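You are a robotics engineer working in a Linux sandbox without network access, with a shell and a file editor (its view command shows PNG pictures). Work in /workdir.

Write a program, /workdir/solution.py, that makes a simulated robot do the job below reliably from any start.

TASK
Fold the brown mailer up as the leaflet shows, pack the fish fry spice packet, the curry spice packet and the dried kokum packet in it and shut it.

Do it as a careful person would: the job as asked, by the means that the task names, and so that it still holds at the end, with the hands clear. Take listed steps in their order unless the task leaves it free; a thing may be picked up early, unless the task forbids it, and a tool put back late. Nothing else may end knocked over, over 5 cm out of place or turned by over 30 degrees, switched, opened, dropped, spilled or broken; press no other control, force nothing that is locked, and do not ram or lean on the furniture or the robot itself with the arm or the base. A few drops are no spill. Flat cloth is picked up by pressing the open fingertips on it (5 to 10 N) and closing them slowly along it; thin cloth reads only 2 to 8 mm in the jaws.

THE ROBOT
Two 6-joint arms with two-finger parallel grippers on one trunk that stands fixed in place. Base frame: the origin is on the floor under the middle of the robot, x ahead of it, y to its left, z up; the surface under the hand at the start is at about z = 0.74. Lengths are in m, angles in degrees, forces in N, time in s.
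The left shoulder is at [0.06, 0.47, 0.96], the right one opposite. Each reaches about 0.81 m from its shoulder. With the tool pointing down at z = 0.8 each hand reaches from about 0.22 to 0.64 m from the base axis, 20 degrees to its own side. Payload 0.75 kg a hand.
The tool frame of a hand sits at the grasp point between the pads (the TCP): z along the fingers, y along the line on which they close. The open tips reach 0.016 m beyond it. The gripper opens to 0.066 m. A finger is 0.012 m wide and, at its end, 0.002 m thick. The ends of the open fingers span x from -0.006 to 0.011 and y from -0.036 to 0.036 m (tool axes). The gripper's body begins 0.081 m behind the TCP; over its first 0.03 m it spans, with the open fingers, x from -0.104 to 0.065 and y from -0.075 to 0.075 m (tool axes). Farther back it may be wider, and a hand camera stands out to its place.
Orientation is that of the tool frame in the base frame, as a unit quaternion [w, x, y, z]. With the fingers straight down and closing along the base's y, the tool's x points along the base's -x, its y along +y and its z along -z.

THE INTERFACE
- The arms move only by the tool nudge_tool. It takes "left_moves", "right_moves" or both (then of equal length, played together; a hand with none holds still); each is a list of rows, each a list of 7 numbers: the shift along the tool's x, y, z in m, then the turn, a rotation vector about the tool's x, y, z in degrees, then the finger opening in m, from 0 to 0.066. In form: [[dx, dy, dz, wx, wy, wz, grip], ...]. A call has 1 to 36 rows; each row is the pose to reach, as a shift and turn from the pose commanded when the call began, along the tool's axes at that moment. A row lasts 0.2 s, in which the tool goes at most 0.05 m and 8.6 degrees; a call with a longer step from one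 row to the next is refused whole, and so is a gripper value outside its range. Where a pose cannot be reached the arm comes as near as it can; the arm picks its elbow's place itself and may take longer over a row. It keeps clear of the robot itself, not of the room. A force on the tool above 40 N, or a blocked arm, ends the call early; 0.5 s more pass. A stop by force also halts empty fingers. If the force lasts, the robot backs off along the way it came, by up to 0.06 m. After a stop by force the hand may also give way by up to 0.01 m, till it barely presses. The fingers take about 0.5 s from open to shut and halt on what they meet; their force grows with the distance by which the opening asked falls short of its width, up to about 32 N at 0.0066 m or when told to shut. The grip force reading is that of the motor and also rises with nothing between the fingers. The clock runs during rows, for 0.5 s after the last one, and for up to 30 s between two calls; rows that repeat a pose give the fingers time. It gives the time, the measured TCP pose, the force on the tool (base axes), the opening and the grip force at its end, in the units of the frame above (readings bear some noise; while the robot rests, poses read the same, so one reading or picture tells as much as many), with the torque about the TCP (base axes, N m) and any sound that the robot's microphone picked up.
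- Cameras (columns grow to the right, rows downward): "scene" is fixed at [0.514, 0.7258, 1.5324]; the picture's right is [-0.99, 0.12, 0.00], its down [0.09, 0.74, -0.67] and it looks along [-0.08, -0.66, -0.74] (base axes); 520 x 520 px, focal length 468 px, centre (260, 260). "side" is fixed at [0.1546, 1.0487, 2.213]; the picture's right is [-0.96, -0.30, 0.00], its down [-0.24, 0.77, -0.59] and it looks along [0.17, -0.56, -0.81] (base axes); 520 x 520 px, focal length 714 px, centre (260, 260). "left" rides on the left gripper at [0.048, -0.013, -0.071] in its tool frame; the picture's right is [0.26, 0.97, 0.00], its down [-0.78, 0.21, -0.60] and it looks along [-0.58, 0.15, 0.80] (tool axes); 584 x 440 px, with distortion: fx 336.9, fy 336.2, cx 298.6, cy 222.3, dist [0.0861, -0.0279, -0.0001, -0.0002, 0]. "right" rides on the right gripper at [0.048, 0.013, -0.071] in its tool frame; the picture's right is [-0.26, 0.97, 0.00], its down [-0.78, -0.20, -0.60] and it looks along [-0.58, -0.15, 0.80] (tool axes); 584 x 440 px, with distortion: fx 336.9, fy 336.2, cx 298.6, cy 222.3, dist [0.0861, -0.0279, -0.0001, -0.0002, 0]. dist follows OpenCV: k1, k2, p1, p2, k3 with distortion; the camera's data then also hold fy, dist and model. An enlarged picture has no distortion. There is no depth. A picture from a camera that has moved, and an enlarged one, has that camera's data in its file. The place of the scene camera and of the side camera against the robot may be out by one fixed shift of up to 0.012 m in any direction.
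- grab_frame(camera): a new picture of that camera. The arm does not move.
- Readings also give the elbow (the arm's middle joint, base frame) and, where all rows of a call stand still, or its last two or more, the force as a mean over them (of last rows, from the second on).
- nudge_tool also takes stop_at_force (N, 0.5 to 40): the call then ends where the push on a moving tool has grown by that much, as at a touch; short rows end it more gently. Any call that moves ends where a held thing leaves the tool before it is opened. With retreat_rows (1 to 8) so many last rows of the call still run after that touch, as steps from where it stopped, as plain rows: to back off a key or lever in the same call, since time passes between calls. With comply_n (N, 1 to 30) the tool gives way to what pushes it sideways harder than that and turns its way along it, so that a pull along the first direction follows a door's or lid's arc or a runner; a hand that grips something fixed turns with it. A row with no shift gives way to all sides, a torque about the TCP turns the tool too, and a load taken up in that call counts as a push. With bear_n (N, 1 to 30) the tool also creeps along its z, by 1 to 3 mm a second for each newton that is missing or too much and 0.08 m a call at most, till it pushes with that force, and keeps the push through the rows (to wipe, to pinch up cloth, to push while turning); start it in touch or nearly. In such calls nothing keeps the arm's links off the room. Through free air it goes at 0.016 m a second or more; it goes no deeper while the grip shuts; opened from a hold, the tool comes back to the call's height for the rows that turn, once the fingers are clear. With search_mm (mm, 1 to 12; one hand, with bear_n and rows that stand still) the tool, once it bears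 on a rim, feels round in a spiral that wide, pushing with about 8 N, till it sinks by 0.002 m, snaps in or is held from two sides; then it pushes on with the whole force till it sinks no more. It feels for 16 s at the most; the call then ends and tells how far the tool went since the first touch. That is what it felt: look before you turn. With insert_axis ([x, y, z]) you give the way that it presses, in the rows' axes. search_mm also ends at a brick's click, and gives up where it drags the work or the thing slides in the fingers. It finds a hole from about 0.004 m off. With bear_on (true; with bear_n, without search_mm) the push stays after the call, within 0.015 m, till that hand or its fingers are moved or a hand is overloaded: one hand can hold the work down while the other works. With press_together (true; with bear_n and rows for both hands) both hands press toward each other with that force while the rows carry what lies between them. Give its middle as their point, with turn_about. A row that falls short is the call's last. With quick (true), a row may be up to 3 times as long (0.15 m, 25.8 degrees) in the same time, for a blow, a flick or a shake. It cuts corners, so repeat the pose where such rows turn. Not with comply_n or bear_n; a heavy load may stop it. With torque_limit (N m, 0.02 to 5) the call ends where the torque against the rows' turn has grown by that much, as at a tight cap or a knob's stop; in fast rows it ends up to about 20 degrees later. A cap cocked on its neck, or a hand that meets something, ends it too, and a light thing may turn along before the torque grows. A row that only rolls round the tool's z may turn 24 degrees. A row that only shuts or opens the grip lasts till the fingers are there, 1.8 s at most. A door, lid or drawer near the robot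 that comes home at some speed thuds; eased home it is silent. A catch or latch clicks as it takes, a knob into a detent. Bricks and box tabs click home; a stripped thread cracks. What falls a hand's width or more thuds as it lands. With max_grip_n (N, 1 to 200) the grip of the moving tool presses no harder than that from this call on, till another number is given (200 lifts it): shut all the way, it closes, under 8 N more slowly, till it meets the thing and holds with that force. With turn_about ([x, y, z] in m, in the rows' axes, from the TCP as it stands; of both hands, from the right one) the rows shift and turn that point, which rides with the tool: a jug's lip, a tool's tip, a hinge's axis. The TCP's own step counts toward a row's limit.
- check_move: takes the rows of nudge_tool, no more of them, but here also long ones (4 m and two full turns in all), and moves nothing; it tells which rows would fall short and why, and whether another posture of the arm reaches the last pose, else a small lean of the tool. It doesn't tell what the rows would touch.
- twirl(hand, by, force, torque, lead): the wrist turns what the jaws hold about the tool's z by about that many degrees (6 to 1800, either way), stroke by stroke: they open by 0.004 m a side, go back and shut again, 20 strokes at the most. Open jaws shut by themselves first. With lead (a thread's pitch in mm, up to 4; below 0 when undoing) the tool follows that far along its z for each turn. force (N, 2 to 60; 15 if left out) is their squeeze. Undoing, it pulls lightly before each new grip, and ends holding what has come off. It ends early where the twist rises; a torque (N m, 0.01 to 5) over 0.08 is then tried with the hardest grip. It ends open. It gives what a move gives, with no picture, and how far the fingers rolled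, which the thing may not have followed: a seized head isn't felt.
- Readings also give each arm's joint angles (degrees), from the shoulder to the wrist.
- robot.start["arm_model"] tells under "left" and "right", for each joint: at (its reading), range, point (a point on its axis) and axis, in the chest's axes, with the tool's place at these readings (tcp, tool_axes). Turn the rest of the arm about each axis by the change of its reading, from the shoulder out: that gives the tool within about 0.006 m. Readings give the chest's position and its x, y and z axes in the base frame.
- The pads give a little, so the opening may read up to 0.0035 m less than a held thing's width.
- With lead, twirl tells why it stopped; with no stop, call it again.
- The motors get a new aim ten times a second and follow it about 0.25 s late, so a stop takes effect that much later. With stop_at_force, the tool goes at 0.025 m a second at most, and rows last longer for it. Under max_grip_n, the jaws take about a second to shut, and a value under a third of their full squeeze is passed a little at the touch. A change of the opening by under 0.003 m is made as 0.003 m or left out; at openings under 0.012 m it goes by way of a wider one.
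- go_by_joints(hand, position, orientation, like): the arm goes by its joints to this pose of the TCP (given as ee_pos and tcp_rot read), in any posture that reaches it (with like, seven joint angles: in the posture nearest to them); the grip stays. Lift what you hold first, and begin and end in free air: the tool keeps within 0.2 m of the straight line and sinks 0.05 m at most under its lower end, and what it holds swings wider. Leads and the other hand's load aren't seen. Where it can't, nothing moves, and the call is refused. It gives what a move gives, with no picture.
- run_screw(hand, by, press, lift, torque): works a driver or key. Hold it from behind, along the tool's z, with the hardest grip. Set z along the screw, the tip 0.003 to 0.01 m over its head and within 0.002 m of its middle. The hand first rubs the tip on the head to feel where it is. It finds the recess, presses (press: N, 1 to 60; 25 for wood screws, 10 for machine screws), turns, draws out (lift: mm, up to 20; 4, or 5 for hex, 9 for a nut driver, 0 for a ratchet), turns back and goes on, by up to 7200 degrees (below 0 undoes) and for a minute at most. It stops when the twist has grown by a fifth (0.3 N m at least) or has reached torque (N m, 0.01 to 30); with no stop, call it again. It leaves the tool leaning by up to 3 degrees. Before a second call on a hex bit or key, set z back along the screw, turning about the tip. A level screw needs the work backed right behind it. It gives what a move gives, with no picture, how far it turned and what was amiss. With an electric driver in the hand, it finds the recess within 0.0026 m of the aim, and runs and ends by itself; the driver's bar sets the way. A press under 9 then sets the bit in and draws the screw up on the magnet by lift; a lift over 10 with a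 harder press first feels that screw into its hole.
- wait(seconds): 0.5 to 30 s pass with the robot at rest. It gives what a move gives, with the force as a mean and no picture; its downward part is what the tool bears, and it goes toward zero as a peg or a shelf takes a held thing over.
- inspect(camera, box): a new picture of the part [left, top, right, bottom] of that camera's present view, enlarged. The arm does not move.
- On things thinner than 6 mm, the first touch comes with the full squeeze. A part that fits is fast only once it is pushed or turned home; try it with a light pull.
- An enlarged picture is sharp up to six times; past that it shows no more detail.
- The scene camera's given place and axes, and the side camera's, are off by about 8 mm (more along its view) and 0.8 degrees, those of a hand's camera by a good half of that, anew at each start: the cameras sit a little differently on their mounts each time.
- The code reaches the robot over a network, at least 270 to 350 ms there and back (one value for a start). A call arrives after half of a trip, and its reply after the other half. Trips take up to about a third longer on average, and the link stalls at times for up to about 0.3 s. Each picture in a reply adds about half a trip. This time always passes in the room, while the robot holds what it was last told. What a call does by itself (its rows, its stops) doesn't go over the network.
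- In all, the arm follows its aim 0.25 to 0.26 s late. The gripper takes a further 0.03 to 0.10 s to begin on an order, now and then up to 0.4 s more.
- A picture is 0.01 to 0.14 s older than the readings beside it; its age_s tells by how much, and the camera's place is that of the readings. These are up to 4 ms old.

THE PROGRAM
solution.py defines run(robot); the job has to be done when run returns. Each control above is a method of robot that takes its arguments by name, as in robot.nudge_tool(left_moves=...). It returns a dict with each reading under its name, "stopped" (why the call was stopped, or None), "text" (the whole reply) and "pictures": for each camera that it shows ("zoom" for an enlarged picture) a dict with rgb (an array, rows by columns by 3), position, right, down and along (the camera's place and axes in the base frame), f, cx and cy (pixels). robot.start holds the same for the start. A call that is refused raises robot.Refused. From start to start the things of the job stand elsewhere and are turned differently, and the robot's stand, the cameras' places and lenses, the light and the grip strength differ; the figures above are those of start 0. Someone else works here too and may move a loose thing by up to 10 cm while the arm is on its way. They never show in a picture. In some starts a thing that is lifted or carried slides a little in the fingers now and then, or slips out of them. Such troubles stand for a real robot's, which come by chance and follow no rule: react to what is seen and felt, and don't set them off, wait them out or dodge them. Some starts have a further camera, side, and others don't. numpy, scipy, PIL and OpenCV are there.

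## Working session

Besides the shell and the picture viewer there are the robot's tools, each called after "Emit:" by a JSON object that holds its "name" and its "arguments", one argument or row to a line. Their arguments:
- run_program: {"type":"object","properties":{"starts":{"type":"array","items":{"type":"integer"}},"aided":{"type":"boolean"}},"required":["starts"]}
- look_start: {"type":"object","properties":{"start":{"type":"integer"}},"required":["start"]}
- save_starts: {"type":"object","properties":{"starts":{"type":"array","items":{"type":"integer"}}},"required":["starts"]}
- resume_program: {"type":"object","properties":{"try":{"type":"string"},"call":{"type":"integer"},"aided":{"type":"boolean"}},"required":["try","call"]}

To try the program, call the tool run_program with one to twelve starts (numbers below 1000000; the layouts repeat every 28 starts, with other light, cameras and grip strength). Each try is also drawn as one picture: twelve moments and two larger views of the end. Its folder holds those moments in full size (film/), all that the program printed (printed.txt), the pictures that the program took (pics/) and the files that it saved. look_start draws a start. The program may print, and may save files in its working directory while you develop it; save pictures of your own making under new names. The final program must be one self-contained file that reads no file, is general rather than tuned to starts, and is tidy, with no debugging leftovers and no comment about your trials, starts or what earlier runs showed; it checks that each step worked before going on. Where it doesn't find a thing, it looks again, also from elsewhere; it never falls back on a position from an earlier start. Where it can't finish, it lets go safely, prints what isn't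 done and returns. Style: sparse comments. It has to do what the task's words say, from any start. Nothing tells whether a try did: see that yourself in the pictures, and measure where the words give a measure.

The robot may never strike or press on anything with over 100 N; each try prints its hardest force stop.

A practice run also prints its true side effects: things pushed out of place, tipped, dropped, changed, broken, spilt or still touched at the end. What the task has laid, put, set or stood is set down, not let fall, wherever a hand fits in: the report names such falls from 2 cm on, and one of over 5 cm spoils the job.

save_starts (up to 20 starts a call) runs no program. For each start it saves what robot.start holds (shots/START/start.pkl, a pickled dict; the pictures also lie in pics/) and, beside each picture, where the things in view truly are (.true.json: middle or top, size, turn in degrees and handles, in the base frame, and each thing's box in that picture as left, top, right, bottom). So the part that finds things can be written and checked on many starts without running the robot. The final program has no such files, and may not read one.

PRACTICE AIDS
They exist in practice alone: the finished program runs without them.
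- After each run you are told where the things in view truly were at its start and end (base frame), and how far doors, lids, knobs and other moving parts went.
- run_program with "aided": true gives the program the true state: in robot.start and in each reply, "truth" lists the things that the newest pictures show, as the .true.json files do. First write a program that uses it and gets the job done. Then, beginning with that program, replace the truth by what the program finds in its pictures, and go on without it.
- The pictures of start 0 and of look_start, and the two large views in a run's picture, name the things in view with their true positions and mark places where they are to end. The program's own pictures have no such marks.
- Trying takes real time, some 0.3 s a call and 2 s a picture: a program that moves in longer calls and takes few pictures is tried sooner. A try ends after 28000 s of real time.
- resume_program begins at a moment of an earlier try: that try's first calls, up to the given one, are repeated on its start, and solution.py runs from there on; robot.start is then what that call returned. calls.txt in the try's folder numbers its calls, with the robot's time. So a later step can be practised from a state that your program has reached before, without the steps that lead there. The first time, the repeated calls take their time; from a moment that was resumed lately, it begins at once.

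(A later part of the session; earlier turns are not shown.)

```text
truly, at the end (base frame, m): brown mailer middle [0.317, 0.114, 0.741], turned -88.0 degrees; fish fry spice packet middle [0.314, 0.117, 0.751], turned 92.0 degrees; brown mailer inside top [0.321, 0.114, 0.743], turned -88.0 degrees; curry spice packet middle [0.317, 0.114, 0.767], turned 92.0 degrees; dried kokum packet middle [0.316, 0.113, 0.783], turned 92.0 degrees; brown mailer left wall top middle [0.313, 0.214, 0.814], turned to 92.0 degrees (shut 90.0, open 0.0); brown mailer left outer wall middle [0.313, 0.218, 0.778], turned to 89.6 degrees (shut 90.0, open 0.0); brown mailer left lid wing middle [0.316, 0.205, 0.786], turned to 93.1 degrees (shut 90.0, open 0.0); brown mailer left front ear middle [0.284, 0.213, 0.777], turned to 89.5 degrees (shut 90.0, open 0.0); brown mailer left inner wall middle [0.313, 0.21, 0.779], turned to 87.4 degrees (shut 90.0, open 0.0); brown mailer left back ear middle [0.341, 0.215, 0.776], turned to 89.5 degrees (shut 90.0, open 0.0); narrow parcel tray middle [0.418, -0.182, 0.745], turned 90.0 degrees; brown mailer right wall top middle [0.32, 0.014, 0.814], turned to 93.8 degrees (shut 90.0, open 0.0); brown mailer right outer wall middle [0.32, 0.011, 0.778], turned to 89.6 degrees (shut 90.0, open 0.0); brown mailer right front ear middle [0.291, 0.013, 0.777], turned to 89.5 degrees (shut 90.0, open 0.0); brown mailer right inner wall middle [0.32, 0.018, 0.778], turned to 85.7 degrees (shut 90.0, open 0.0)
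truly, parts that move: brown mailer right inner wall turns from 90 (shut) to 0 (open) degrees: 0 at the start, 0 to 111 on the way, 85.7 at the end; brown mailer right wall top turns from 90 (shut) to 0 (open) degrees: 0 at the start, -0.1 to 99 on the way, 93.8 at the end; brown mailer right outer wall turns from 90 (shut) to 0 (open) degrees: -0 at the start, -0.5 to 90.3 on the way, 89.6 at the end; brown mailer right front ear turns from 90 (shut) to 0 (open) degrees: -0 at the start, -28.1 to 172 on the way, 89.5 at the end; brown mailer front wall turns from 90 (shut) to 0 (open) degrees: -0 at the start, -0 to 135.4 on the way, 89.3 at the end; brown mailer right back ear turns from 90 (shut) to 0 (open) degrees: 0 at the start, -50.9 to 172 on the way, 89.5 at the end; brown mailer back wall turns from 90 (shut) to 0 (open) degrees: -0 at the start, -0 to 153 on the way, 91 at the end; brown mailer right lid wing turns from 90 (shut) to 0 (open) degrees: 0 at the start, -4.3 to 172 on the way, 93.3 at the end

start 191: the program ran to its end; ended at 802 s after 396 calls; force stops 0; side effects: none; picture: runs/104_start191/film.png
truly, at the start (base frame, m): brown mailer middle [0.397, 0.313, 0.741], turned -111.0 degrees; fish fry spice packet middle [0.327, -0.259, 0.752], turned 6.0 degrees; brown mailer inside top [0.4, 0.312, 0.743], turned -111.0 degrees; curry spice packet middle [0.322, -0.164, 0.752], turned -1.0 degrees; dried kokum packet middle [0.317, -0.069, 0.752], turned 5.0 degrees; narrow parcel tray middle [0.322, -0.164, 0.745], turned 3.0 degrees; brown mailer right outer wall middle [0.347, 0.183, 0.741], turned to -0.0 degrees (shut 90.0, open 0.0); brown mailer right front ear middle [0.272, 0.23, 0.741], turned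 to -0.0 degrees (shut 90.0, open 0.0); brown mailer right wall top middle [0.332, 0.145, 0.741], turned to 0.0 degrees (shut 90.0, open 0.0); brown mailer front wall middle [0.315, 0.345, 0.741], turned to -0.0 degrees (shut 90.0, open 0.0); brown mailer right back ear middle [0.434, 0.168, 0.741], turned to 0.0 degrees (shut 90.0, open 0.0); brown mailer right inner wall middle [0.319, 0.109, 0.741], turned to 0.0 degrees (shut 90.0, open 0.0); brown mailer back wall middle [0.479, 0.282, 0.741], turned to -0.0 degrees (shut 90.0, open 0.0); brown mailer right lid wing middle [0.516, 0.141, 0.741], turned to 0.0 degrees (shut 90.0, open 0.0); brown mailer left front ear middle [0.359, 0.459, 0.741], turned to -0.0 degrees (shut 90.0, open 0.0); brown mailer lid middle [0.56, 0.251, 0.741], turned to -0.0 degrees (shut 90.0, open 0.0)
truly, at the end (base frame, m): brown mailer middle [0.317, 0.11, 0.741], turned -89.0 degrees; fish fry spice packet middle [0.319, 0.112, 0.751], turned 93.0 degrees; curry spice packet middle [0.318, 0.11, 0.767], turned -88.0 degrees; dried kokum packet middle [0.316, 0.112, 0.783], turned 91.0 degrees; brown mailer left wall top middle [0.315, 0.21, 0.814], turned to 92.4 degrees (shut 90.0, open 0.0); narrow parcel tray middle [0.322, -0.174, 0.745], turned 1.0 degrees; brown mailer left outer wall middle [0.315, 0.213, 0.778], turned to 89.6 degrees (shut 90.0, open 0.0); brown mailer left lid wing middle [0.318, 0.2, 0.786], turned to 93.6 degrees (shut 90.0, open 0.0); brown mailer left front ear middle [0.286, 0.209, 0.777], turned to 89.5 degrees (shut 90.0, open 0.0); brown mailer left inner wall middle [0.316, 0.206, 0.779], turned to 87.0 degrees (shut 90.0, open 0.0); brown mailer left back ear middle [0.343, 0.211, 0.776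], turned to 89.5 degrees (shut 90.0, open 0.0); brown mailer right wall top middle [0.319, 0.01, 0.814], turned to 93.4 degrees (shut 90.0, open 0.0); brown mailer right outer wall middle [0.32, 0.006, 0.778], turned to 89.6 degrees (shut 90.0, open 0.0); brown mailer right front ear middle [0.29, 0.009, 0.777], turned to 89.5 degrees (shut 90.0, open 0.0); brown mailer right inner wall middle [0.319, 0.014, 0.778], turned to 86.0 degrees (shut 90.0, open 0.0); brown mailer right lid wing middle [0.322, 0.019, 0.786], turned to 92.9 degrees (shut 90.0, open 0.0)
truly, parts that move: brown mailer right outer wall turns from 90 (shut) to 0 (open) degrees: -0 at the start, -0 to 90.3 on the way, 89.6 at the end; brown mailer right front ear turns from 90 (shut) to 0 (open) degrees: -0 at the start, -13.6 to 172 on the way, 89.5 at the end; brown mailer right wall top turns from 90 (shut) to 0 (open) degrees: 0 at the start, -0.2 to 99 on the way, 93.4 at the end; brown mailer front wall turns from 90 (shut) to 0 (open) degrees: -0 at the start, -0 to 138.5 on the way, 89.3 at the end; brown mailer right back ear turns from 90 (shut) to 0 (open) degrees: 0 at the start, -68.3 to 172 on the way, 89.5 at the end; brown mailer right inner wall turns from 90 (shut) to 0 (open) degrees: 0 at the start, 0 to 110.4 on the way, 86 at the end; brown mailer back wall turns from 90 (shut) to 0 (open) degrees: -0 at the start, -0 to 158.3 on the way, 91 at the end; brown mailer right lid wing turns from 90 (shut) to 0 (open) degrees: 0 at the start, -4.6 to 172 on the way, 92.9 at the end

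start 192: the program ran to its end; ended at 708 s after 357 calls; force stops 0; side effects: none; picture: runs/104_start192/film.png
truly, at the start (base frame, m): brown mailer middle [0.358, 0.204, 0.741], turned -54.0 degrees; fish fry spice packet middle [0.406, -0.256, 0.752], turned -100.0 degrees; brown mailer inside top [0.361, 0.206, 0.743], turned -54.0 degrees; curry spice packet middle [0.498, -0.277, 0.752], turned -107.0 degrees; dried kokum packet middle [0.591, -0.298, 0.752], turned -101.0 degrees; brown mailer front wall middle [0.287, 0.153, 0.741], turned to -0.0 degrees (shut 90.0, open 0.0); narrow parcel tray middle [0.498, -0.277, 0.745], turned -103.0 degrees; brown mailer right front ear middle [0.36, 0.054, 0.741], turned to -0.0 degrees (shut 90.0, open 0.0); brown mailer right outer wall middle [0.44, 0.091, 0.741], turned to -0.0 degrees (shut 90.0, open 0.0); brown mailer right wall top middle [0.463, 0.058, 0.741], turned to 0.0 degrees (shut 90.0, open 0.0); brown mailer back wall middle [0.429, 0.256, 0.741], turned to -0.0 degrees (shut 90.0, open 0.0); brown mailer left front ear middle [0.216, 0.253, 0.741], turned to -0.0 degrees (shut 90.0, open 0.0); brown mailer right back ear middle [0.5, 0.155, 0.741], turned to 0.0 degrees (shut 90.0, open 0.0); brown mailer right inner wall middle [0.486, 0.027, 0.741], turned to 0.0 degrees (shut 90.0, open 0.0); brown mailer left outer wall middle [0.276, 0.318, 0.741], turned to -0.0 degrees (shut 90.0, open 0.0); brown mailer left back ear middle [0.356, 0.354, 0.741], turned to 0.0 degrees (shut 90.0, open 0.0)
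truly, at the end (base frame, m): brown mailer middle [0.32, 0.113, 0.741], turned -87.0 degrees; fish fry spice packet middle [0.32, 0.118, 0.751], turned -86.0 degrees; brown mailer inside top [0.324, 0.114, 0.743], turned -87.0 degrees; curry spice packet middle [0.321, 0.116, 0.767], turned -88.0 degrees; dried kokum packet middle [0.322, 0.116, 0.783], turned -88.0 degrees; brown mailer left wall top middle [0.316, 0.213, 0.814], turned to 92.5 degrees (shut 90.0, open 0.0); brown mailer left outer wall middle [0.315, 0.217, 0.778], turned to 89.6 degrees (shut 90.0, open 0.0); brown mailer left lid wing middle [0.318, 0.204, 0.786], turned to 93.1 degrees (shut 90.0, open 0.0); brown mailer left front ear middle [0.287, 0.212, 0.777], turned to 89.5 degrees (shut 90.0, open 0.0); brown mailer left inner wall middle [0.316, 0.21, 0.779], turned to 87.0 degrees (shut 90.0, open 0.0); brown mailer left back ear middle [0.344, 0.215, 0.776], turned to 89.5 degrees (shut 90.0, open 0.0); brown mailer right wall top middle [0.325, 0.013, 0.814], turned to 93.2 degrees (shut 90.0, open 0.0); brown mailer right outer wall middle [0.325, 0.01, 0.778], turned to 89.6 degrees (shut 90.0, open 0.0); brown mailer right front ear middle [0.296, 0.012, 0.777], turned to 89.5 degrees (shut 90.0, open 0.0); brown mailer right inner wall middle [0.325, 0.017, 0.779], turned to 86.2 degrees (shut 90.0, open 0.0); brown mailer right lid wing middle [0.327, 0.023, 0.786], turned to 93.3 degrees (shut 90.0, open 0.0)
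truly, parts that move: brown mailer front wall turns from 90 (shut) to 0 (open) degrees: -0 at the start, -0 to 140.2 on the way, 89.3 at the end; brown mailer right front ear turns from 90 (shut) to 0 (open) degrees: -0 at the start, -10.4 to 172 on the way, 89.5 at the end; brown mailer right outer wall turns from 90 (shut) to 0 (open) degrees: -0 at the start, -0.4 to 90.3 on the way, 89.6 at the end; brown mailer right wall top turns from 90 (shut) to 0 (open) degrees: 0 at the start, -0.2 to 99.1 on the way, 93.2 at the end; brown mailer back wall turns from 90 (shut) to 0 (open) degrees: -0 at the start, -0 to 151.1 on the way, 91 at the end; brown mailer left front ear turns from 90 (shut) to 0 (open) degrees: -0 at the start, -12.9 to 172 on the way, 89.5 at the end; brown mailer right back ear turns from 90 (shut) to 0 (open) degrees: 0 at the start, -44.1 to 172 on the way, 89.5 at the end; brown mailer right inner wall turns from 90 (shut) to 0 (open) degrees: 0 at the start, 0 to 111 on the way, 86.2 at the end

start 193: the program ran to its end; ended at 758 s after 368 calls; force stops 0; side effects: none; picture: runs/104_start193/film.png
truly, at the start (base frame, m): brown mailer middle [0.376, 0.14, 0.741], turned -62.0 degrees; fish fry spice packet middle [0.651, -0.174, 0.752], turned 126.0 degrees; brown mailer inside top [0.379, 0.142, 0.743], turned -62.0 degrees; curry spice packet middle [0.571, -0.226, 0.752], turned 119.0 degrees; dried kokum packet middle [0.492, -0.278, 0.752], turned 125.0 degrees; brown mailer back wall middle [0.453, 0.182, 0.741], turned to -0.0 degrees (shut 90.0, open 0.0); brown mailer front wall middle [0.298, 0.099, 0.741], turned to -0.0 degrees (shut 90.0, open 0.0); brown mailer left outer wall middle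 [0.31, 0.264, 0.741], turned to -0.0 degrees (shut 90.0, open 0.0); brown mailer left back ear middle [0.394, 0.289, 0.741], turned to 0.0 degrees (shut 90.0, open 0.0); brown mailer left front ear middle [0.241, 0.208, 0.741], turned to -0.0 degrees (shut 90.0, open 0.0); brown mailer right back ear middle [0.51, 0.073, 0.741], turned to 0.0 degrees (shut 90.0, open 0.0); brown mailer lid middle [0.529, 0.222, 0.741], turned to -0.0 degrees (shut 90.0, open 0.0); brown mailer right outer wall middle [0.441, 0.017, 0.741], turned to -0.0 degrees (shut 90.0, open 0.0); brown mailer left wall top middle [0.291, 0.299, 0.741], turned to 0.0 degrees (shut 90.0, open 0.0); brown mailer right front ear middle [0.357, -0.009, 0.741], turned to -0.0 degrees (shut 90.0, open 0.0); brown mailer left lid wing middle [0.473, 0.327, 0.741], turned to 0.0 degrees (shut 90.0, open 0.0)
truly, at the end (base frame, m): brown mailer middle [0.318, 0.113, 0.741], turned -88.0 degrees; fish fry spice packet middle [0.318, 0.114, 0.783], turned 92.0 degrees; brown mailer inside top [0.322, 0.114, 0.743], turned -88.0 degrees; curry spice packet middle [0.316, 0.114, 0.751], turned 93.0 degrees; dried kokum packet middle [0.318, 0.109, 0.767], turned 91.0 degrees; brown mailer left wall top middle [0.314, 0.214, 0.814], turned to 92.0 degrees (shut 90.0, open 0.0); brown mailer left outer wall middle [0.314, 0.217, 0.778], turned to 89.6 degrees (shut 90.0, open 0.0); brown mailer left lid wing middle [0.316, 0.204, 0.786], turned to 93.6 degrees (shut 90.0, open 0.0); brown mailer left inner wall middle [0.314, 0.21, 0.779], turned to 87.5 degrees (shut 90.0, open 0.0); brown mailer left front ear middle [0.285, 0.212, 0.777], turned to 89.5 degrees (shut 90.0, open 0.0); brown mailer left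 back ear middle [0.342, 0.215, 0.776], turned to 89.5 degrees (shut 90.0, open 0.0); brown mailer right wall top middle [0.321, 0.013, 0.814], turned to 92.9 degrees (shut 90.0, open 0.0); brown mailer right outer wall middle [0.321, 0.01, 0.778], turned to 89.6 degrees (shut 90.0, open 0.0); brown mailer right front ear middle [0.292, 0.012, 0.777], turned to 89.5 degrees (shut 90.0, open 0.0); brown mailer lid middle [0.318, 0.113, 0.812], turned to 91.4 degrees (shut 90.0, open 0.0); brown mailer right inner wall middle [0.321, 0.017, 0.779], turned to 86.5 degrees (shut 90.0, open 0.0)
truly, parts that move: brown mailer back wall turns from 90 (shut) to 0 (open) degrees: -0 at the start, -0 to 151 on the way, 91 at the end; brown mailer front wall turns from 90 (shut) to 0 (open) degrees: -0 at the start, -0 to 134.6 on the way, 89.3 at the end; brown mailer left outer wall turns from 90 (shut) to 0 (open) degrees: -0 at the start, -0 to 90.4 on the way, 89.6 at the end; brown mailer left back ear turns from 90 (shut) to 0 (open) degrees: 0 at the start, -37.6 to 172 on the way, 89.5 at the end; brown mailer left front ear turns from 90 (shut) to 0 (open) degrees: -0 at the start, -0.2 to 172 on the way, 89.5 at the end; brown mailer right back ear turns from 90 (shut) to 0 (open) degrees: 0 at the start, -43.7 to 172 on the way, 89.5 at the end; brown mailer lid turns from 90 (shut) to 0 (open) degrees: -0 at the start, -61.7 to 91.5 on the way, 91.4 at the end; brown mailer right outer wall turns from 90 (shut) to 0 (open) degrees: -0 at the start, -0 to 90.3 on the way, 89.6 at the end

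start 194: the program ran to its end; ended at 737 s after 357 calls; force stops 0; side effects: none; picture: runs/104_start194/film.png
truly, at the start (base frame, m): brown mailer middle [0.324, 0.173, 0.741], turned -98.0 degrees; fish fry spice packet middle [0.337, -0.355, 0.752], turned -23.0 degrees; brown mailer inside top [0.328, 0.172, 0.743], turned -98.0 degrees; curry spice packet middle [0.378, -0.27, 0.752], turned -30.0 degrees; dried kokum packet middle [0.419, -0.184, 0.752], turned -24.0 degrees; brown mailer right outer wall middle [0.306, 0.034, 0.741], turned to -0.0 degrees (shut 90.0, open 0.0); brown mailer right back ear middle [0.394, 0.04, 0.741], turned to 0.0 degrees (shut 90.0, open 0.0); brown mailer back wall middle [0.412, 0.161, 0.741], turned to -0.0 degrees (shut 90.0, open 0.0); brown mailer right wall top middle [0.301, -0.005, 0.741], turned to 0.0 degrees (shut 90.0, open 0.0); brown mailer right front ear middle [0.222, 0.063, 0.741], turned to -0.0 degrees (shut 90.0, open 0.0); brown mailer front wall middle [0.237, 0.184, 0.741], turned to -0.0 degrees (shut 90.0, open 0.0); brown mailer right inner wall middle [0.295, -0.044, 0.741], turned to 0.0 degrees (shut 90.0, open 0.0); brown mailer right lid wing middle [0.481, 0.032, 0.741], turned to 0.0 degrees (shut 90.0, open 0.0); brown mailer lid middle [0.497, 0.15, 0.741], turned to -0.0 degrees (shut 90.0, open 0.0); narrow parcel tray middle [0.378, -0.27, 0.745], turned -26.0 degrees; brown mailer left back ear middle [0.426, 0.283, 0.741], turned to 0.0 degrees (shut 90.0, open 0.0)
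truly, at the end (base frame, m): brown mailer middle [0.319, 0.115, 0.741], turned -88.0 degrees; fish fry spice packet middle [0.318, 0.124, 0.751], turned 93.0 degrees; brown mailer inside top [0.323, 0.115, 0.743], turned -88.0 degrees; curry spice packet middle [0.319, 0.111, 0.767], turned -87.0 degrees; dried kokum packet middle [0.32, 0.115, 0.783], turned -88.0 degrees; brown mailer left wall top middle [0.315, 0.215, 0.814], turned to 91.3 degrees (shut 90.0, open 0.0); narrow parcel tray middle [0.378, -0.27, 0.745], turned -26.0 degrees; brown mailer left outer wall middle [0.315, 0.218, 0.778], turned to 89.6 degrees (shut 90.0, open 0.0); brown mailer left lid wing middle [0.318, 0.206, 0.786], turned to 92.0 degrees (shut 90.0, open 0.0); brown mailer left front ear middle [0.286, 0.214, 0.777], turned to 89.5 degrees (shut 90.0, open 0.0); brown mailer left inner wall middle [0.315, 0.211, 0.779], turned to 88.1 degrees (shut 90.0, open 0.0); brown mailer left back ear middle [0.343, 0.216, 0.776], turned to 89.5 degrees (shut 90.0, open 0.0); brown mailer right wall top middle [0.323, 0.015, 0.814], turned to 92.9 degrees (shut 90.0, open 0.0); brown mailer right outer wall middle [0.323, 0.012, 0.778], turned to 89.6 degrees (shut 90.0, open 0.0); brown mailer right front ear middle [0.294, 0.014, 0.777], turned to 89.5 degrees (shut 90.0, open 0.0); brown mailer right inner wall middle [0.323, 0.019, 0.779], turned to 86.6 degrees (shut 90.0, open 0.0)
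truly, parts that move: brown mailer right outer wall turns from 90 (shut) to 0 (open) degrees: -0 at the start, -0.4 to 90.4 on the way, 89.6 at the end; brown mailer right back ear turns from 90 (shut) to 0 (open) degrees: 0 at the start, -49.2 to 172 on the way, 89.5 at the end; brown mailer back wall turns from 90 (shut) to 0 (open) degrees: -0 at the start, -0 to 152.5 on the way, 91 at the end; brown mailer right wall top turns from 90 (shut) to 0 (open) degrees: 0 at the start, -0.1 to 99.1 on the way, 92.9 at the end; brown mailer right front ear turns from 90 (shut) to 0 (open) degrees: -0 at the start, -10.2 to 172 on the way, 89.5 at the end; brown mailer front wall turns from 90 (shut) to 0 (open) degrees: -0 at the start, -0 to 137.7 on the way, 89.3 at the end; brown mailer right inner wall turns from 90 (shut) to 0 (open) degrees: 0 at the start, 0 to 110.8 on the way, 86.6 at the end; brown mailer right lid wing turns from 90 (shut) to 0 (open) degrees: 0 at the start, -3.4 to 172 on the way, 93.8 at the end

start 195: the program ran to its end; ended at 693 s after 345 calls; force stops 0; side effects: none; picture: runs/104_start195/film.png
truly, at the start (base frame, m): brown mailer middle [0.289, 0.238, 0.741], turned -93.0 degrees; fish fry spice packet middle [0.343, -0.127, 0.752], turned -162.0 degrees; brown mailer inside top [0.293, 0.238, 0.743], turned -93.0 degrees; curry spice packet middle [0.368, -0.218, 0.752], turned -169.0 degrees; dried kokum packet middle [0.392, -0.31, 0.752], turned -163.0 degrees; brown mailer right outer wall middle [0.281, 0.099, 0.741], turned to -0.0 degrees (shut 90.0, open 0.0); brown mailer right back ear middle [0.369, 0.111, 0.741], turned to 0.0 degrees (shut 90.0, open 0.0); narrow parcel tray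 middle [0.368, -0.218, 0.745], turned -165.0 degrees; brown mailer right wall top middle [0.279, 0.059, 0.741], turned to 0.0 degrees (shut 90.0, open 0.0); brown mailer back wall middle [0.377, 0.234, 0.741], turned to -0.0 degrees (shut 90.0, open 0.0); brown mailer right front ear middle [0.196, 0.12, 0.741], turned to -0.0 degrees (shut 90.0, open 0.0); brown mailer right inner wall middle [0.277, 0.02, 0.741], turned to 0.0 degrees (shut 90.0, open 0.0); brown mailer right lid wing middle [0.456, 0.111, 0.741], turned to 0.0 degrees (shut 90.0, open 0.0); brown mailer front wall middle [0.201, 0.243, 0.741], turned to -0.0 degrees (shut 90.0, open 0.0); brown mailer lid middle [0.463, 0.229, 0.741], turned to -0.0 degrees (shut 90.0, open 0.0); brown mailer left back ear middle [0.381, 0.357, 0.741], turned to 0.0 degrees (shut 90.0, open 0.0)
truly, at the end (base frame, m): brown mailer middle [0.318, 0.121, 0.741], turned -89.0 degrees; fish fry spice packet middle [0.319, 0.125, 0.751], turned -88.0 degrees; brown mailer inside top [0.322, 0.121, 0.743], turned -89.0 degrees; curry spice packet middle [0.319, 0.116, 0.767], turned 91.0 degrees; dried kokum packet middle [0.32, 0.121, 0.783], turned -88.0 degrees; brown mailer left wall top middle [0.316, 0.222, 0.814], turned to 92.0 degrees (shut 90.0, open 0.0); narrow parcel tray middle [0.368, -0.218, 0.745], turned -165.0 degrees; brown mailer left outer wall middle [0.316, 0.225, 0.778], turned to 89.6 degrees (shut 90.0, open 0.0); brown mailer left lid wing middle [0.318, 0.212, 0.786], turned to 93.2 degrees (shut 90.0, open 0.0); brown mailer left front ear middle [0.287, 0.221, 0.777], turned to 89.5 degrees (shut 90.0, open 0.0); brown mailer left inner wall middle [0.316, 0.218, 0.779], turned to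 87.4 degrees (shut 90.0, open 0.0); brown mailer left back ear middle [0.344, 0.222, 0.776], turned to 89.5 degrees (shut 90.0, open 0.0); brown mailer right wall top middle [0.321, 0.021, 0.814], turned to 93.3 degrees (shut 90.0, open 0.0); brown mailer right outer wall middle [0.321, 0.018, 0.778], turned to 89.6 degrees (shut 90.0, open 0.0); brown mailer right front ear middle [0.292, 0.021, 0.777], turned to 89.5 degrees (shut 90.0, open 0.0); brown mailer right lid wing middle [0.323, 0.031, 0.786], turned to 92.4 degrees (shut 90.0, open 0.0)
truly, parts that move: brown mailer right outer wall turns from 90 (shut) to 0 (open) degrees: -0 at the start, -0.1 to 90.4 on the way, 89.6 at the end; brown mailer right back ear turns from 90 (shut) to 0 (open) degrees: 0 at the start, -48.6 to 172 on the way, 89.5 at the end; brown mailer right wall top turns from 90 (shut) to 0 (open) degrees: 0 at the start, -0.1 to 99.1 on the way, 93.3 at the end; brown mailer back wall turns from 90 (shut) to 0 (open) degrees: -0 at the start, -0 to 152.4 on the way, 91 at the end; brown mailer right front ear turns from 90 (shut) to 0 (open) degrees: -0 at the start, -29 to 172 on the way, 89.5 at the end; brown mailer right inner wall turns from 90 (shut) to 0 (open) degrees: 0 at the start, 0 to 110.2 on the way, 85.9 at the end; brown mailer right lid wing turns from 90 (shut) to 0 (open) degrees: 0 at the start, -3.3 to 172 on the way, 92.4 at the end; brown mailer front wall turns from 90 (shut) to 0 (open) degrees: -0 at the start, -0 to 136.4 on the way, 89.3 at the end

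start 196: the program ran to its end; ended at 679 s after 342 calls; force stops 0; side effects: none; picture: runs/104_start196/film.png
truly, at the start (base frame, m): brown mailer middle [0.381, 0.212, 0.741], turned -76.0 degrees; fish fry spice packet middle [0.361, -0.252, 0.752], turned -93.0 degrees; brown mailer inside top [0.385, 0.213, 0.743], turned -76.0 degrees; curry spice packet middle [0.455, -0.262, 0.752], turned -100.0 degrees; dried kokum packet middle [0.55, -0.272, 0.752], turned -94.0 degrees; brown mailer right front ear middle [0.328, 0.071, 0.741], turned to -0.0 degrees (shut 90.0, open 0.0); brown mailer front wall middle [0.296, 0.19, 0.741], turned to -0.0 degrees (shut 90.0, open 0.0); brown mailer right outer wall middle [0.416, 0.076, 0.741], turned to -0.0 degrees (shut 90.0, open 0.0); narrow parcel tray middle [0.455, -0.262, 0.745], turned -96.0 degrees; brown mailer right wall top middle [0.425, 0.037, 0.741], turned to 0.0 degrees (shut 90.0, open 0.0); brown mailer right inner wall middle [0.435, 0.0, 0.741], turned to 0.0 degrees (shut 90.0, open 0.0); brown mailer right back ear middle [0.495, 0.114, 0.741], turned to 0.0 degrees (shut 90.0, open 0.0); brown mailer back wall middle [0.467, 0.233, 0.741], turned to -0.0 degrees (shut 90.0, open 0.0); brown mailer left front ear middle [0.267, 0.309, 0.741], turned to -0.0 degrees (shut 90.0, open 0.0); brown mailer left outer wall middle [0.347, 0.347, 0.741], turned to -0.0 degrees (shut 90.0, open 0.0); brown mailer right lid wing middle [0.579, 0.139, 0.741], turned to 0.0 degrees (shut 90.0, open 0.0)
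truly, at the end (base frame, m): brown mailer middle [0.324, 0.112, 0.741], turned -88.0 degrees; fish fry spice packet middle [0.323, 0.115, 0.751], turned -87.0 degrees; brown mailer inside top [0.328, 0.112, 0.743], turned -88.0 degrees; curry spice packet middle [0.324, 0.114, 0.767], turned -87.0 degrees; dried kokum packet middle [0.324, 0.114, 0.783], turned -87.0 degrees; brown mailer left wall top middle [0.319, 0.212, 0.814], turned to 92.4 degrees (shut 90.0, open 0.0); brown mailer left outer wall middle [0.319, 0.215, 0.778], turned to 89.6 degrees (shut 90.0, open 0.0); brown mailer left lid wing middle [0.322, 0.202, 0.786], turned to 93.5 degrees (shut 90.0, open 0.0); brown mailer left front ear middle [0.29, 0.21, 0.777], turned to 89.5 degrees (shut 90.0, open 0.0); brown mailer left inner wall middle [0.319, 0.208, 0.779], turned to 87.1 degrees (shut 90.0, open 0.0); brown mailer left back ear middle [0.347, 0.213, 0.776], turned to 89.5 degrees (shut 90.0, open 0.0); narrow parcel tray middle [0.455, -0.262, 0.745], turned -96.0 degrees; brown mailer right wall top middle [0.328, 0.012, 0.814], turned to 93.7 degrees (shut 90.0, open 0.0); brown mailer right outer wall middle [0.328, 0.008, 0.778], turned to 89.6 degrees (shut 90.0, open 0.0); brown mailer right front ear middle [0.299, 0.01, 0.777], turned to 89.5 degrees (shut 90.0, open 0.0); brown mailer right inner wall middle [0.328, 0.015, 0.778], turned to 85.7 degrees (shut 90.0, open 0.0)
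truly, parts that move: brown mailer right front ear turns from 90 (shut) to 0 (open) degrees: -0 at the start, -7.3 to 172 on the way, 89.5 at the end; brown mailer front wall turns from 90 (shut) to 0 (open) degrees: -0 at the start, -0 to 137.9 on the way, 89.3 at the end; brown mailer right outer wall turns from 90 (shut) to 0 (open) degrees: -0 at the start, -0.3 to 90.3 on the way, 89.6 at the end; brown mailer right wall top turns from 90 (shut) to 0 (open) degrees: 0 at the start, -0.2 to 99.2 on the way, 93.7 at the end; brown mailer right inner wall turns from 90 (shut) to 0 (open) degrees: 0 at the start, 0 to 111.9 on the way, 85.7 at the end; brown mailer right back ear turns from 90 (shut) to 0 (open) degrees: 0 at the start, -44.2 to 172 on the way, 89.5 at the end; brown mailer back wall turns from 90 (shut) to 0 (open) degrees: -0 at the start, -0 to 151.2 on the way, 91 at the end; brown mailer left front ear turns from 90 (shut) to 0 (open) degrees: -0 at the start, -6.4 to 172 on the way, 89.5 at the end
```

```bash
cd /workdir; cat runs/104_start*/printed.txt | head; ls runs/104_start185/film; python3 - <<'E'
from PIL import Image; import glob
im=Image.open('/workdir/runs/104_start185/film.png'); print(im.size)
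E
```

```text
00_0s.png
01_25s.png
02_61s.png
03_92s.png
04_120s.png
05_176s.png
06_222s.png
07_312s.png
08_393s.png
09_485s.png
10_665s.png
11_705s.png
(1280, 1000)
```

View /workdir/runs/104_start193/film.png

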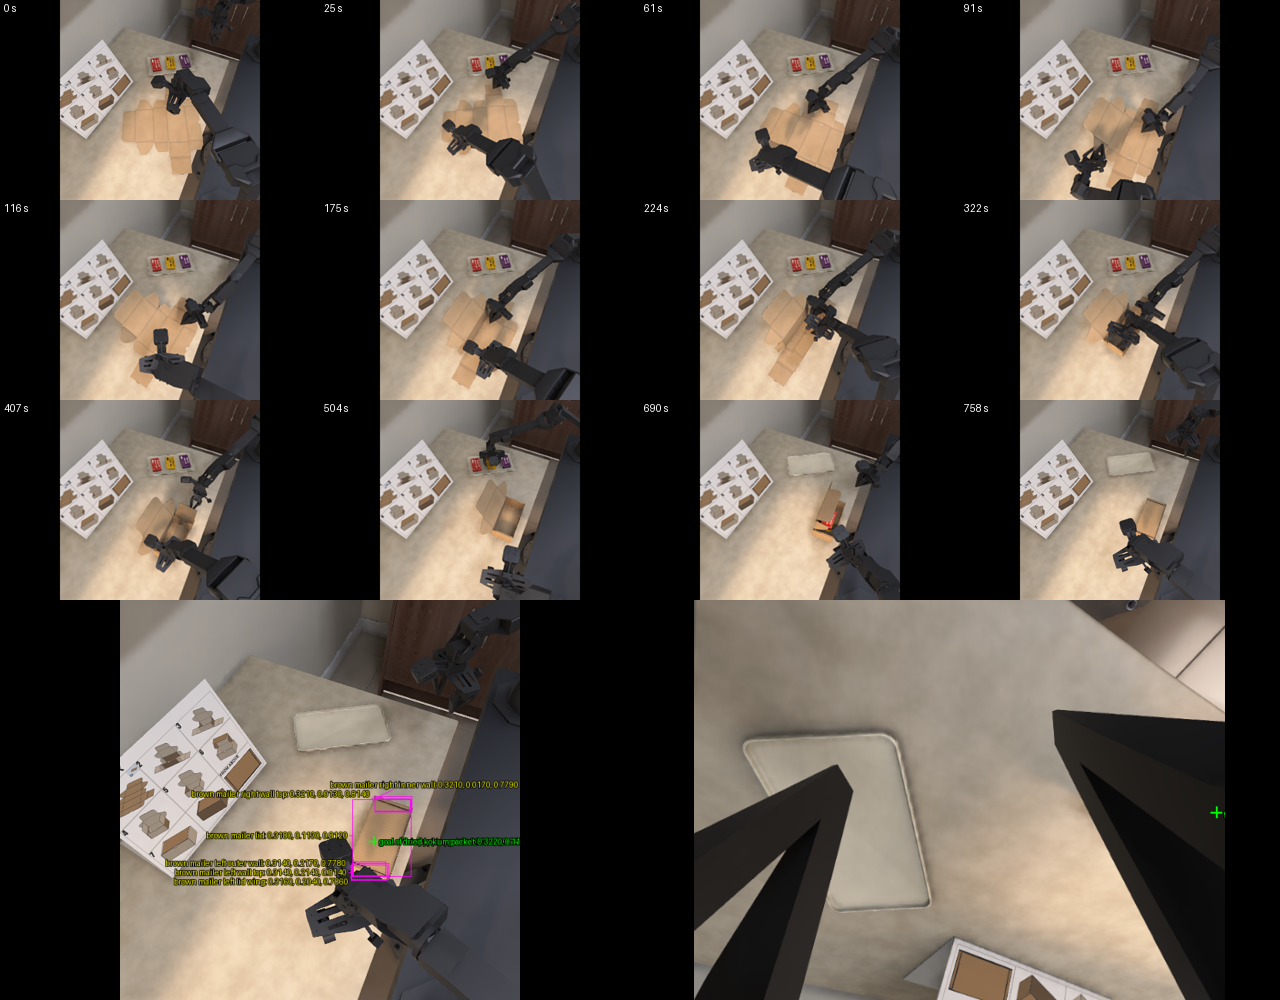

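```bash
cd /workdir && cmp solution.py old/final_104.py && echo same && wc -l solution.py && ls runs | grep '^104' && ls runs/104_start185 runs/104_start185/film && grep -n "open(\|import \|truth\|#" solution.py | head -80
```

```text
same
1742 solution.py
104_start185
104_start186
104_start187
104_start188
104_start189
104_start190
104_start191
104_start192
104_start193
104_start194
104_start195
104_start196
runs/104_start185:
calls.txt
film
film.png
pics
printed.txt
solution.py

runs/104_start185/film:
00_0s.png
01_25s.png
02_61s.png
03_92s.png
04_120s.png
05_176s.png
06_222s.png
07_312s.png
08_393s.png
09_485s.png
10_665s.png
11_705s.png
2:import re
3:from itertools import product
5:import cv2
6:import numpy as np
7:from scipy.linalg import block_diag
8:from scipy.ndimage import gaussian_filter1d, minimum_filter1d
9:from scipy.optimize import least_squares
10:from scipy.spatial.transform import Rotation
16:GRIPPER = np.array([[(-0.016, -0.048, -0.02), (0.016, 0.048, 0.016)],  # boxes round the open hand, in tool axes
70:# ---------------------------------------------------------------- arms
320:# ---------------------------------------------------------------- the mailer's shape
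373:# ---------------------------------------------------------------- fitting shapes to pictures
751:# ---------------------------------------------------------------- the packets
821:# ---------------------------------------------------------------- the job
```

```bash
cd /workdir && python3 - <<'E'
from PIL import Image
import glob
fs=sorted(glob.glob('runs/104_start*/film/11_*.png'))
ims=[Image.open(f).convert('RGB') for f in fs]
print(ims[0].size)
w,h=ims[0].size
s=420/w
W,H=int(w*s),int(h*s)
m=Image.new('RGB',(W*4,H*3))
for i,im in enumerate(ims): m.paste(im.resize((W,H)),((i%4)*W,(i//4)*H))
m.save('ends104.png')
E
```

```text
(640, 400)
```

View /workdir/ends104.png

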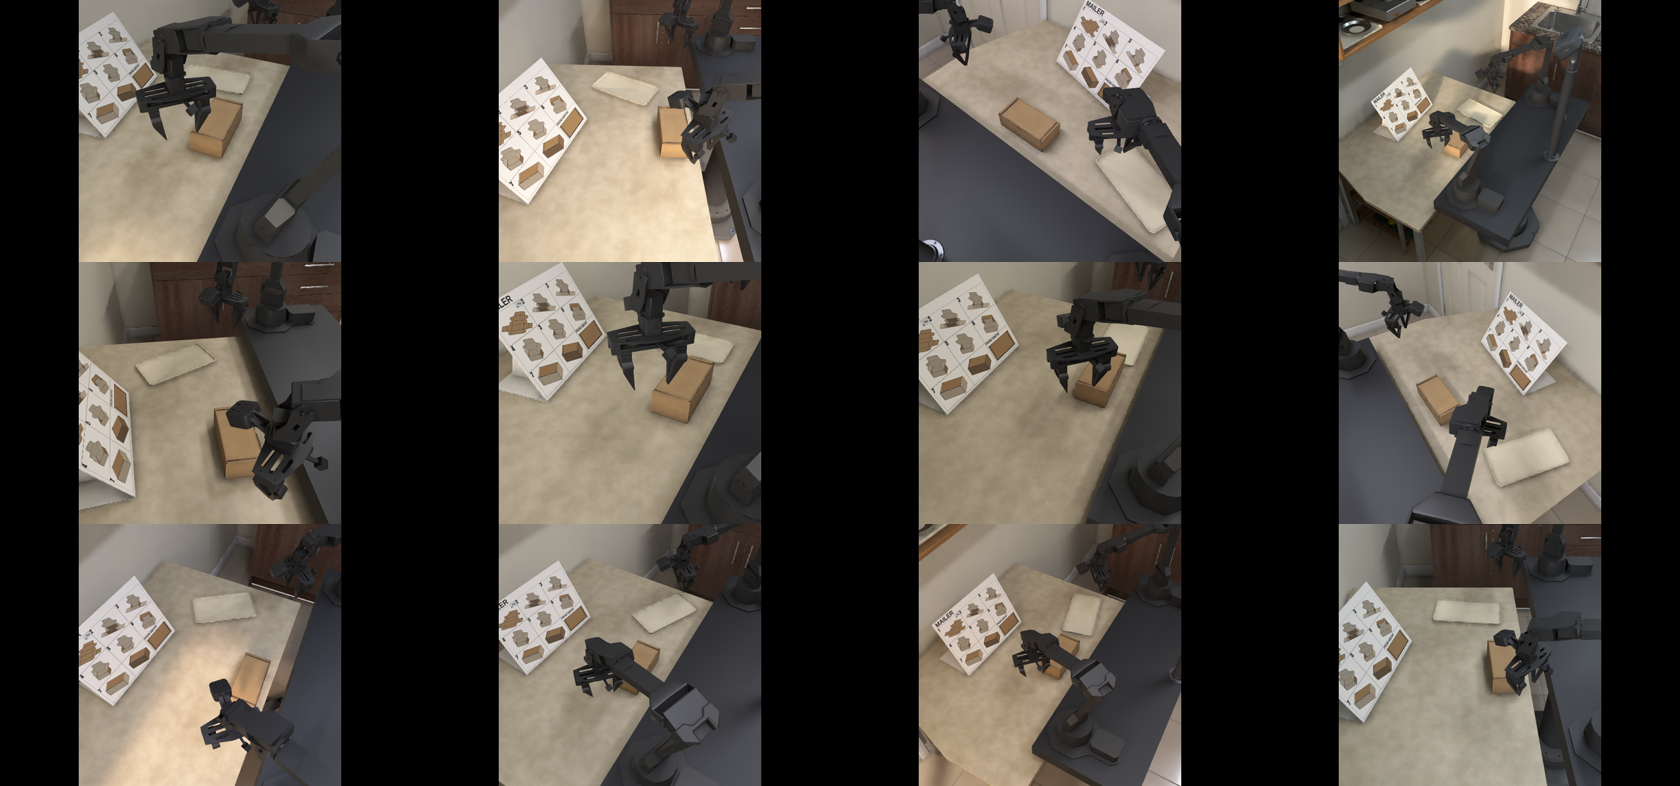

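```bash
cd /workdir && sed -n 745,1742p solution.py | grep -n "def " 
```

```text
14:def packet_outlines(picture, name, strength):
32:def attitude(spot):
37:def find_packet(picture, place, axes, name, height, may_lean):
39:    def match(outline, start):
40:        def misses(x):
88:    def __init__(self, robot):
95:    def place(self, point, pose=None):
99:    def local(self, point):
102:    def towards(self, arm, vector):
105:    def at(self, arm, point, lean, grip=0.0, finger=0):
111:    def view(self, arm, point, heading, slant, distance):
120:    def look(self, arm, *view, still=False, **guesses):
135:    def press(self, poses, force):
147:    def hold(self, arm, point, lean, *view, force=18, **guesses):
163:    def park(self, arm):
166:    def leave(self, *arms, height=0.1):
169:    def step_aside(self):
174:    def slide(self, goal, left_pins):
208:    def near(self, goal, slack=1):
213:    def bring(self, goal, slack=1, pins=((0, 0.225), (0.012, 0.22), (-0.012, 0.03), (0.005, 0.01))):
224:    def pry(self, edge, length, angle):
230:        def pose(ahead, height):
245:    def lift_flap(self, creases, edge, length, angle, least, heading=-45, tries=2):
255:    def find(self):
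267:    def by_flap(self, name, point, skew, roll=-90, **angles):
272:    def by_wing(self, *stations):
276:    def lead(self, there, dwell, back, rise=0.0):
289:    def raise_back(self):
304:    def set_back(self):
322:    def back_wall(self):
336:    def pushing(self, arm, angles, name, edge, depth, lean, grip, finger, aside=0):
345:    def lift_front(self):
347:        def by_ear(*stations):
358:    def sweep_front(self):
379:    def front_wall(self):
396:    def hold_front(self):
412:    def fold_in(self, arm, crease, axes, finger, radii, force, gap, start=-45):
418:        def pose(inside, outside, grip, finger):
421:        def station(angle, radius, behind):
442:    def fold_ear(self, arm, name, *view):
453:    def left_ears(self):
458:    def rolling(self, arm, *stations):
463:    def under(self, arm, y, z):
466:    def astride(self, arm, y, z, grip=0.0, finger=0):
469:    def roll_over(self, arm, *lead_in):
487:    def fork(self, arm, upper, lower, height):
496:    def drag_home(self, arm):
510:    def press_home(self, arm, offset):
512:        def push(outward, down):
526:    def latch(self, arm):
536:    def side_states(self, arm):
543:    def straighten_back(self):
550:    def left_side(self):
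561:    def left_latch(self):
567:    def take_wall(self):
579:    def carry(self, goal, tip=0):
593:    def put_home(self):
604:    def raise_right(self):
620:    def right_ears(self):
630:    def right_flap(self):
638:    def hold_wall(self, arm, *view, **guesses):
643:    def right_side(self):
651:    def right_latch(self):
656:    def room(self, *poses):
666:    def detour(self, pose):
676:    def fly(self, pose):
680:    def glance(self, sought, point, heading, slant, distance):
696:    def handling(self, spot):
724:    def locate(self, name):
742:    def pull(self, spot):
760:    def take(self, pose):
774:    def holding(self):
777:    def lay(self, point, lean):
797:    def inside(self, name):
804:    def pack(self):
806:        def watch():
840:    def fold_tuck(self):
842:        def by_tuck(*stations):
868:    def fold_wing(self, arm, other):
873:        def stand_by():
896:    def left_wing(self):
899:    def right_wing(self):
903:    def ridge(self, lid, tuck, on_lid, on_tuck, gap=0.0):
910:    def on_lid(self, lid, turn):
914:    def lower_lid(self):
925:    def shut(self):
942:    def withdraw(self):
960:    def take_stock(self):
964:    def carry_out(self, steps, tries=5):
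986:def run(robot):
```

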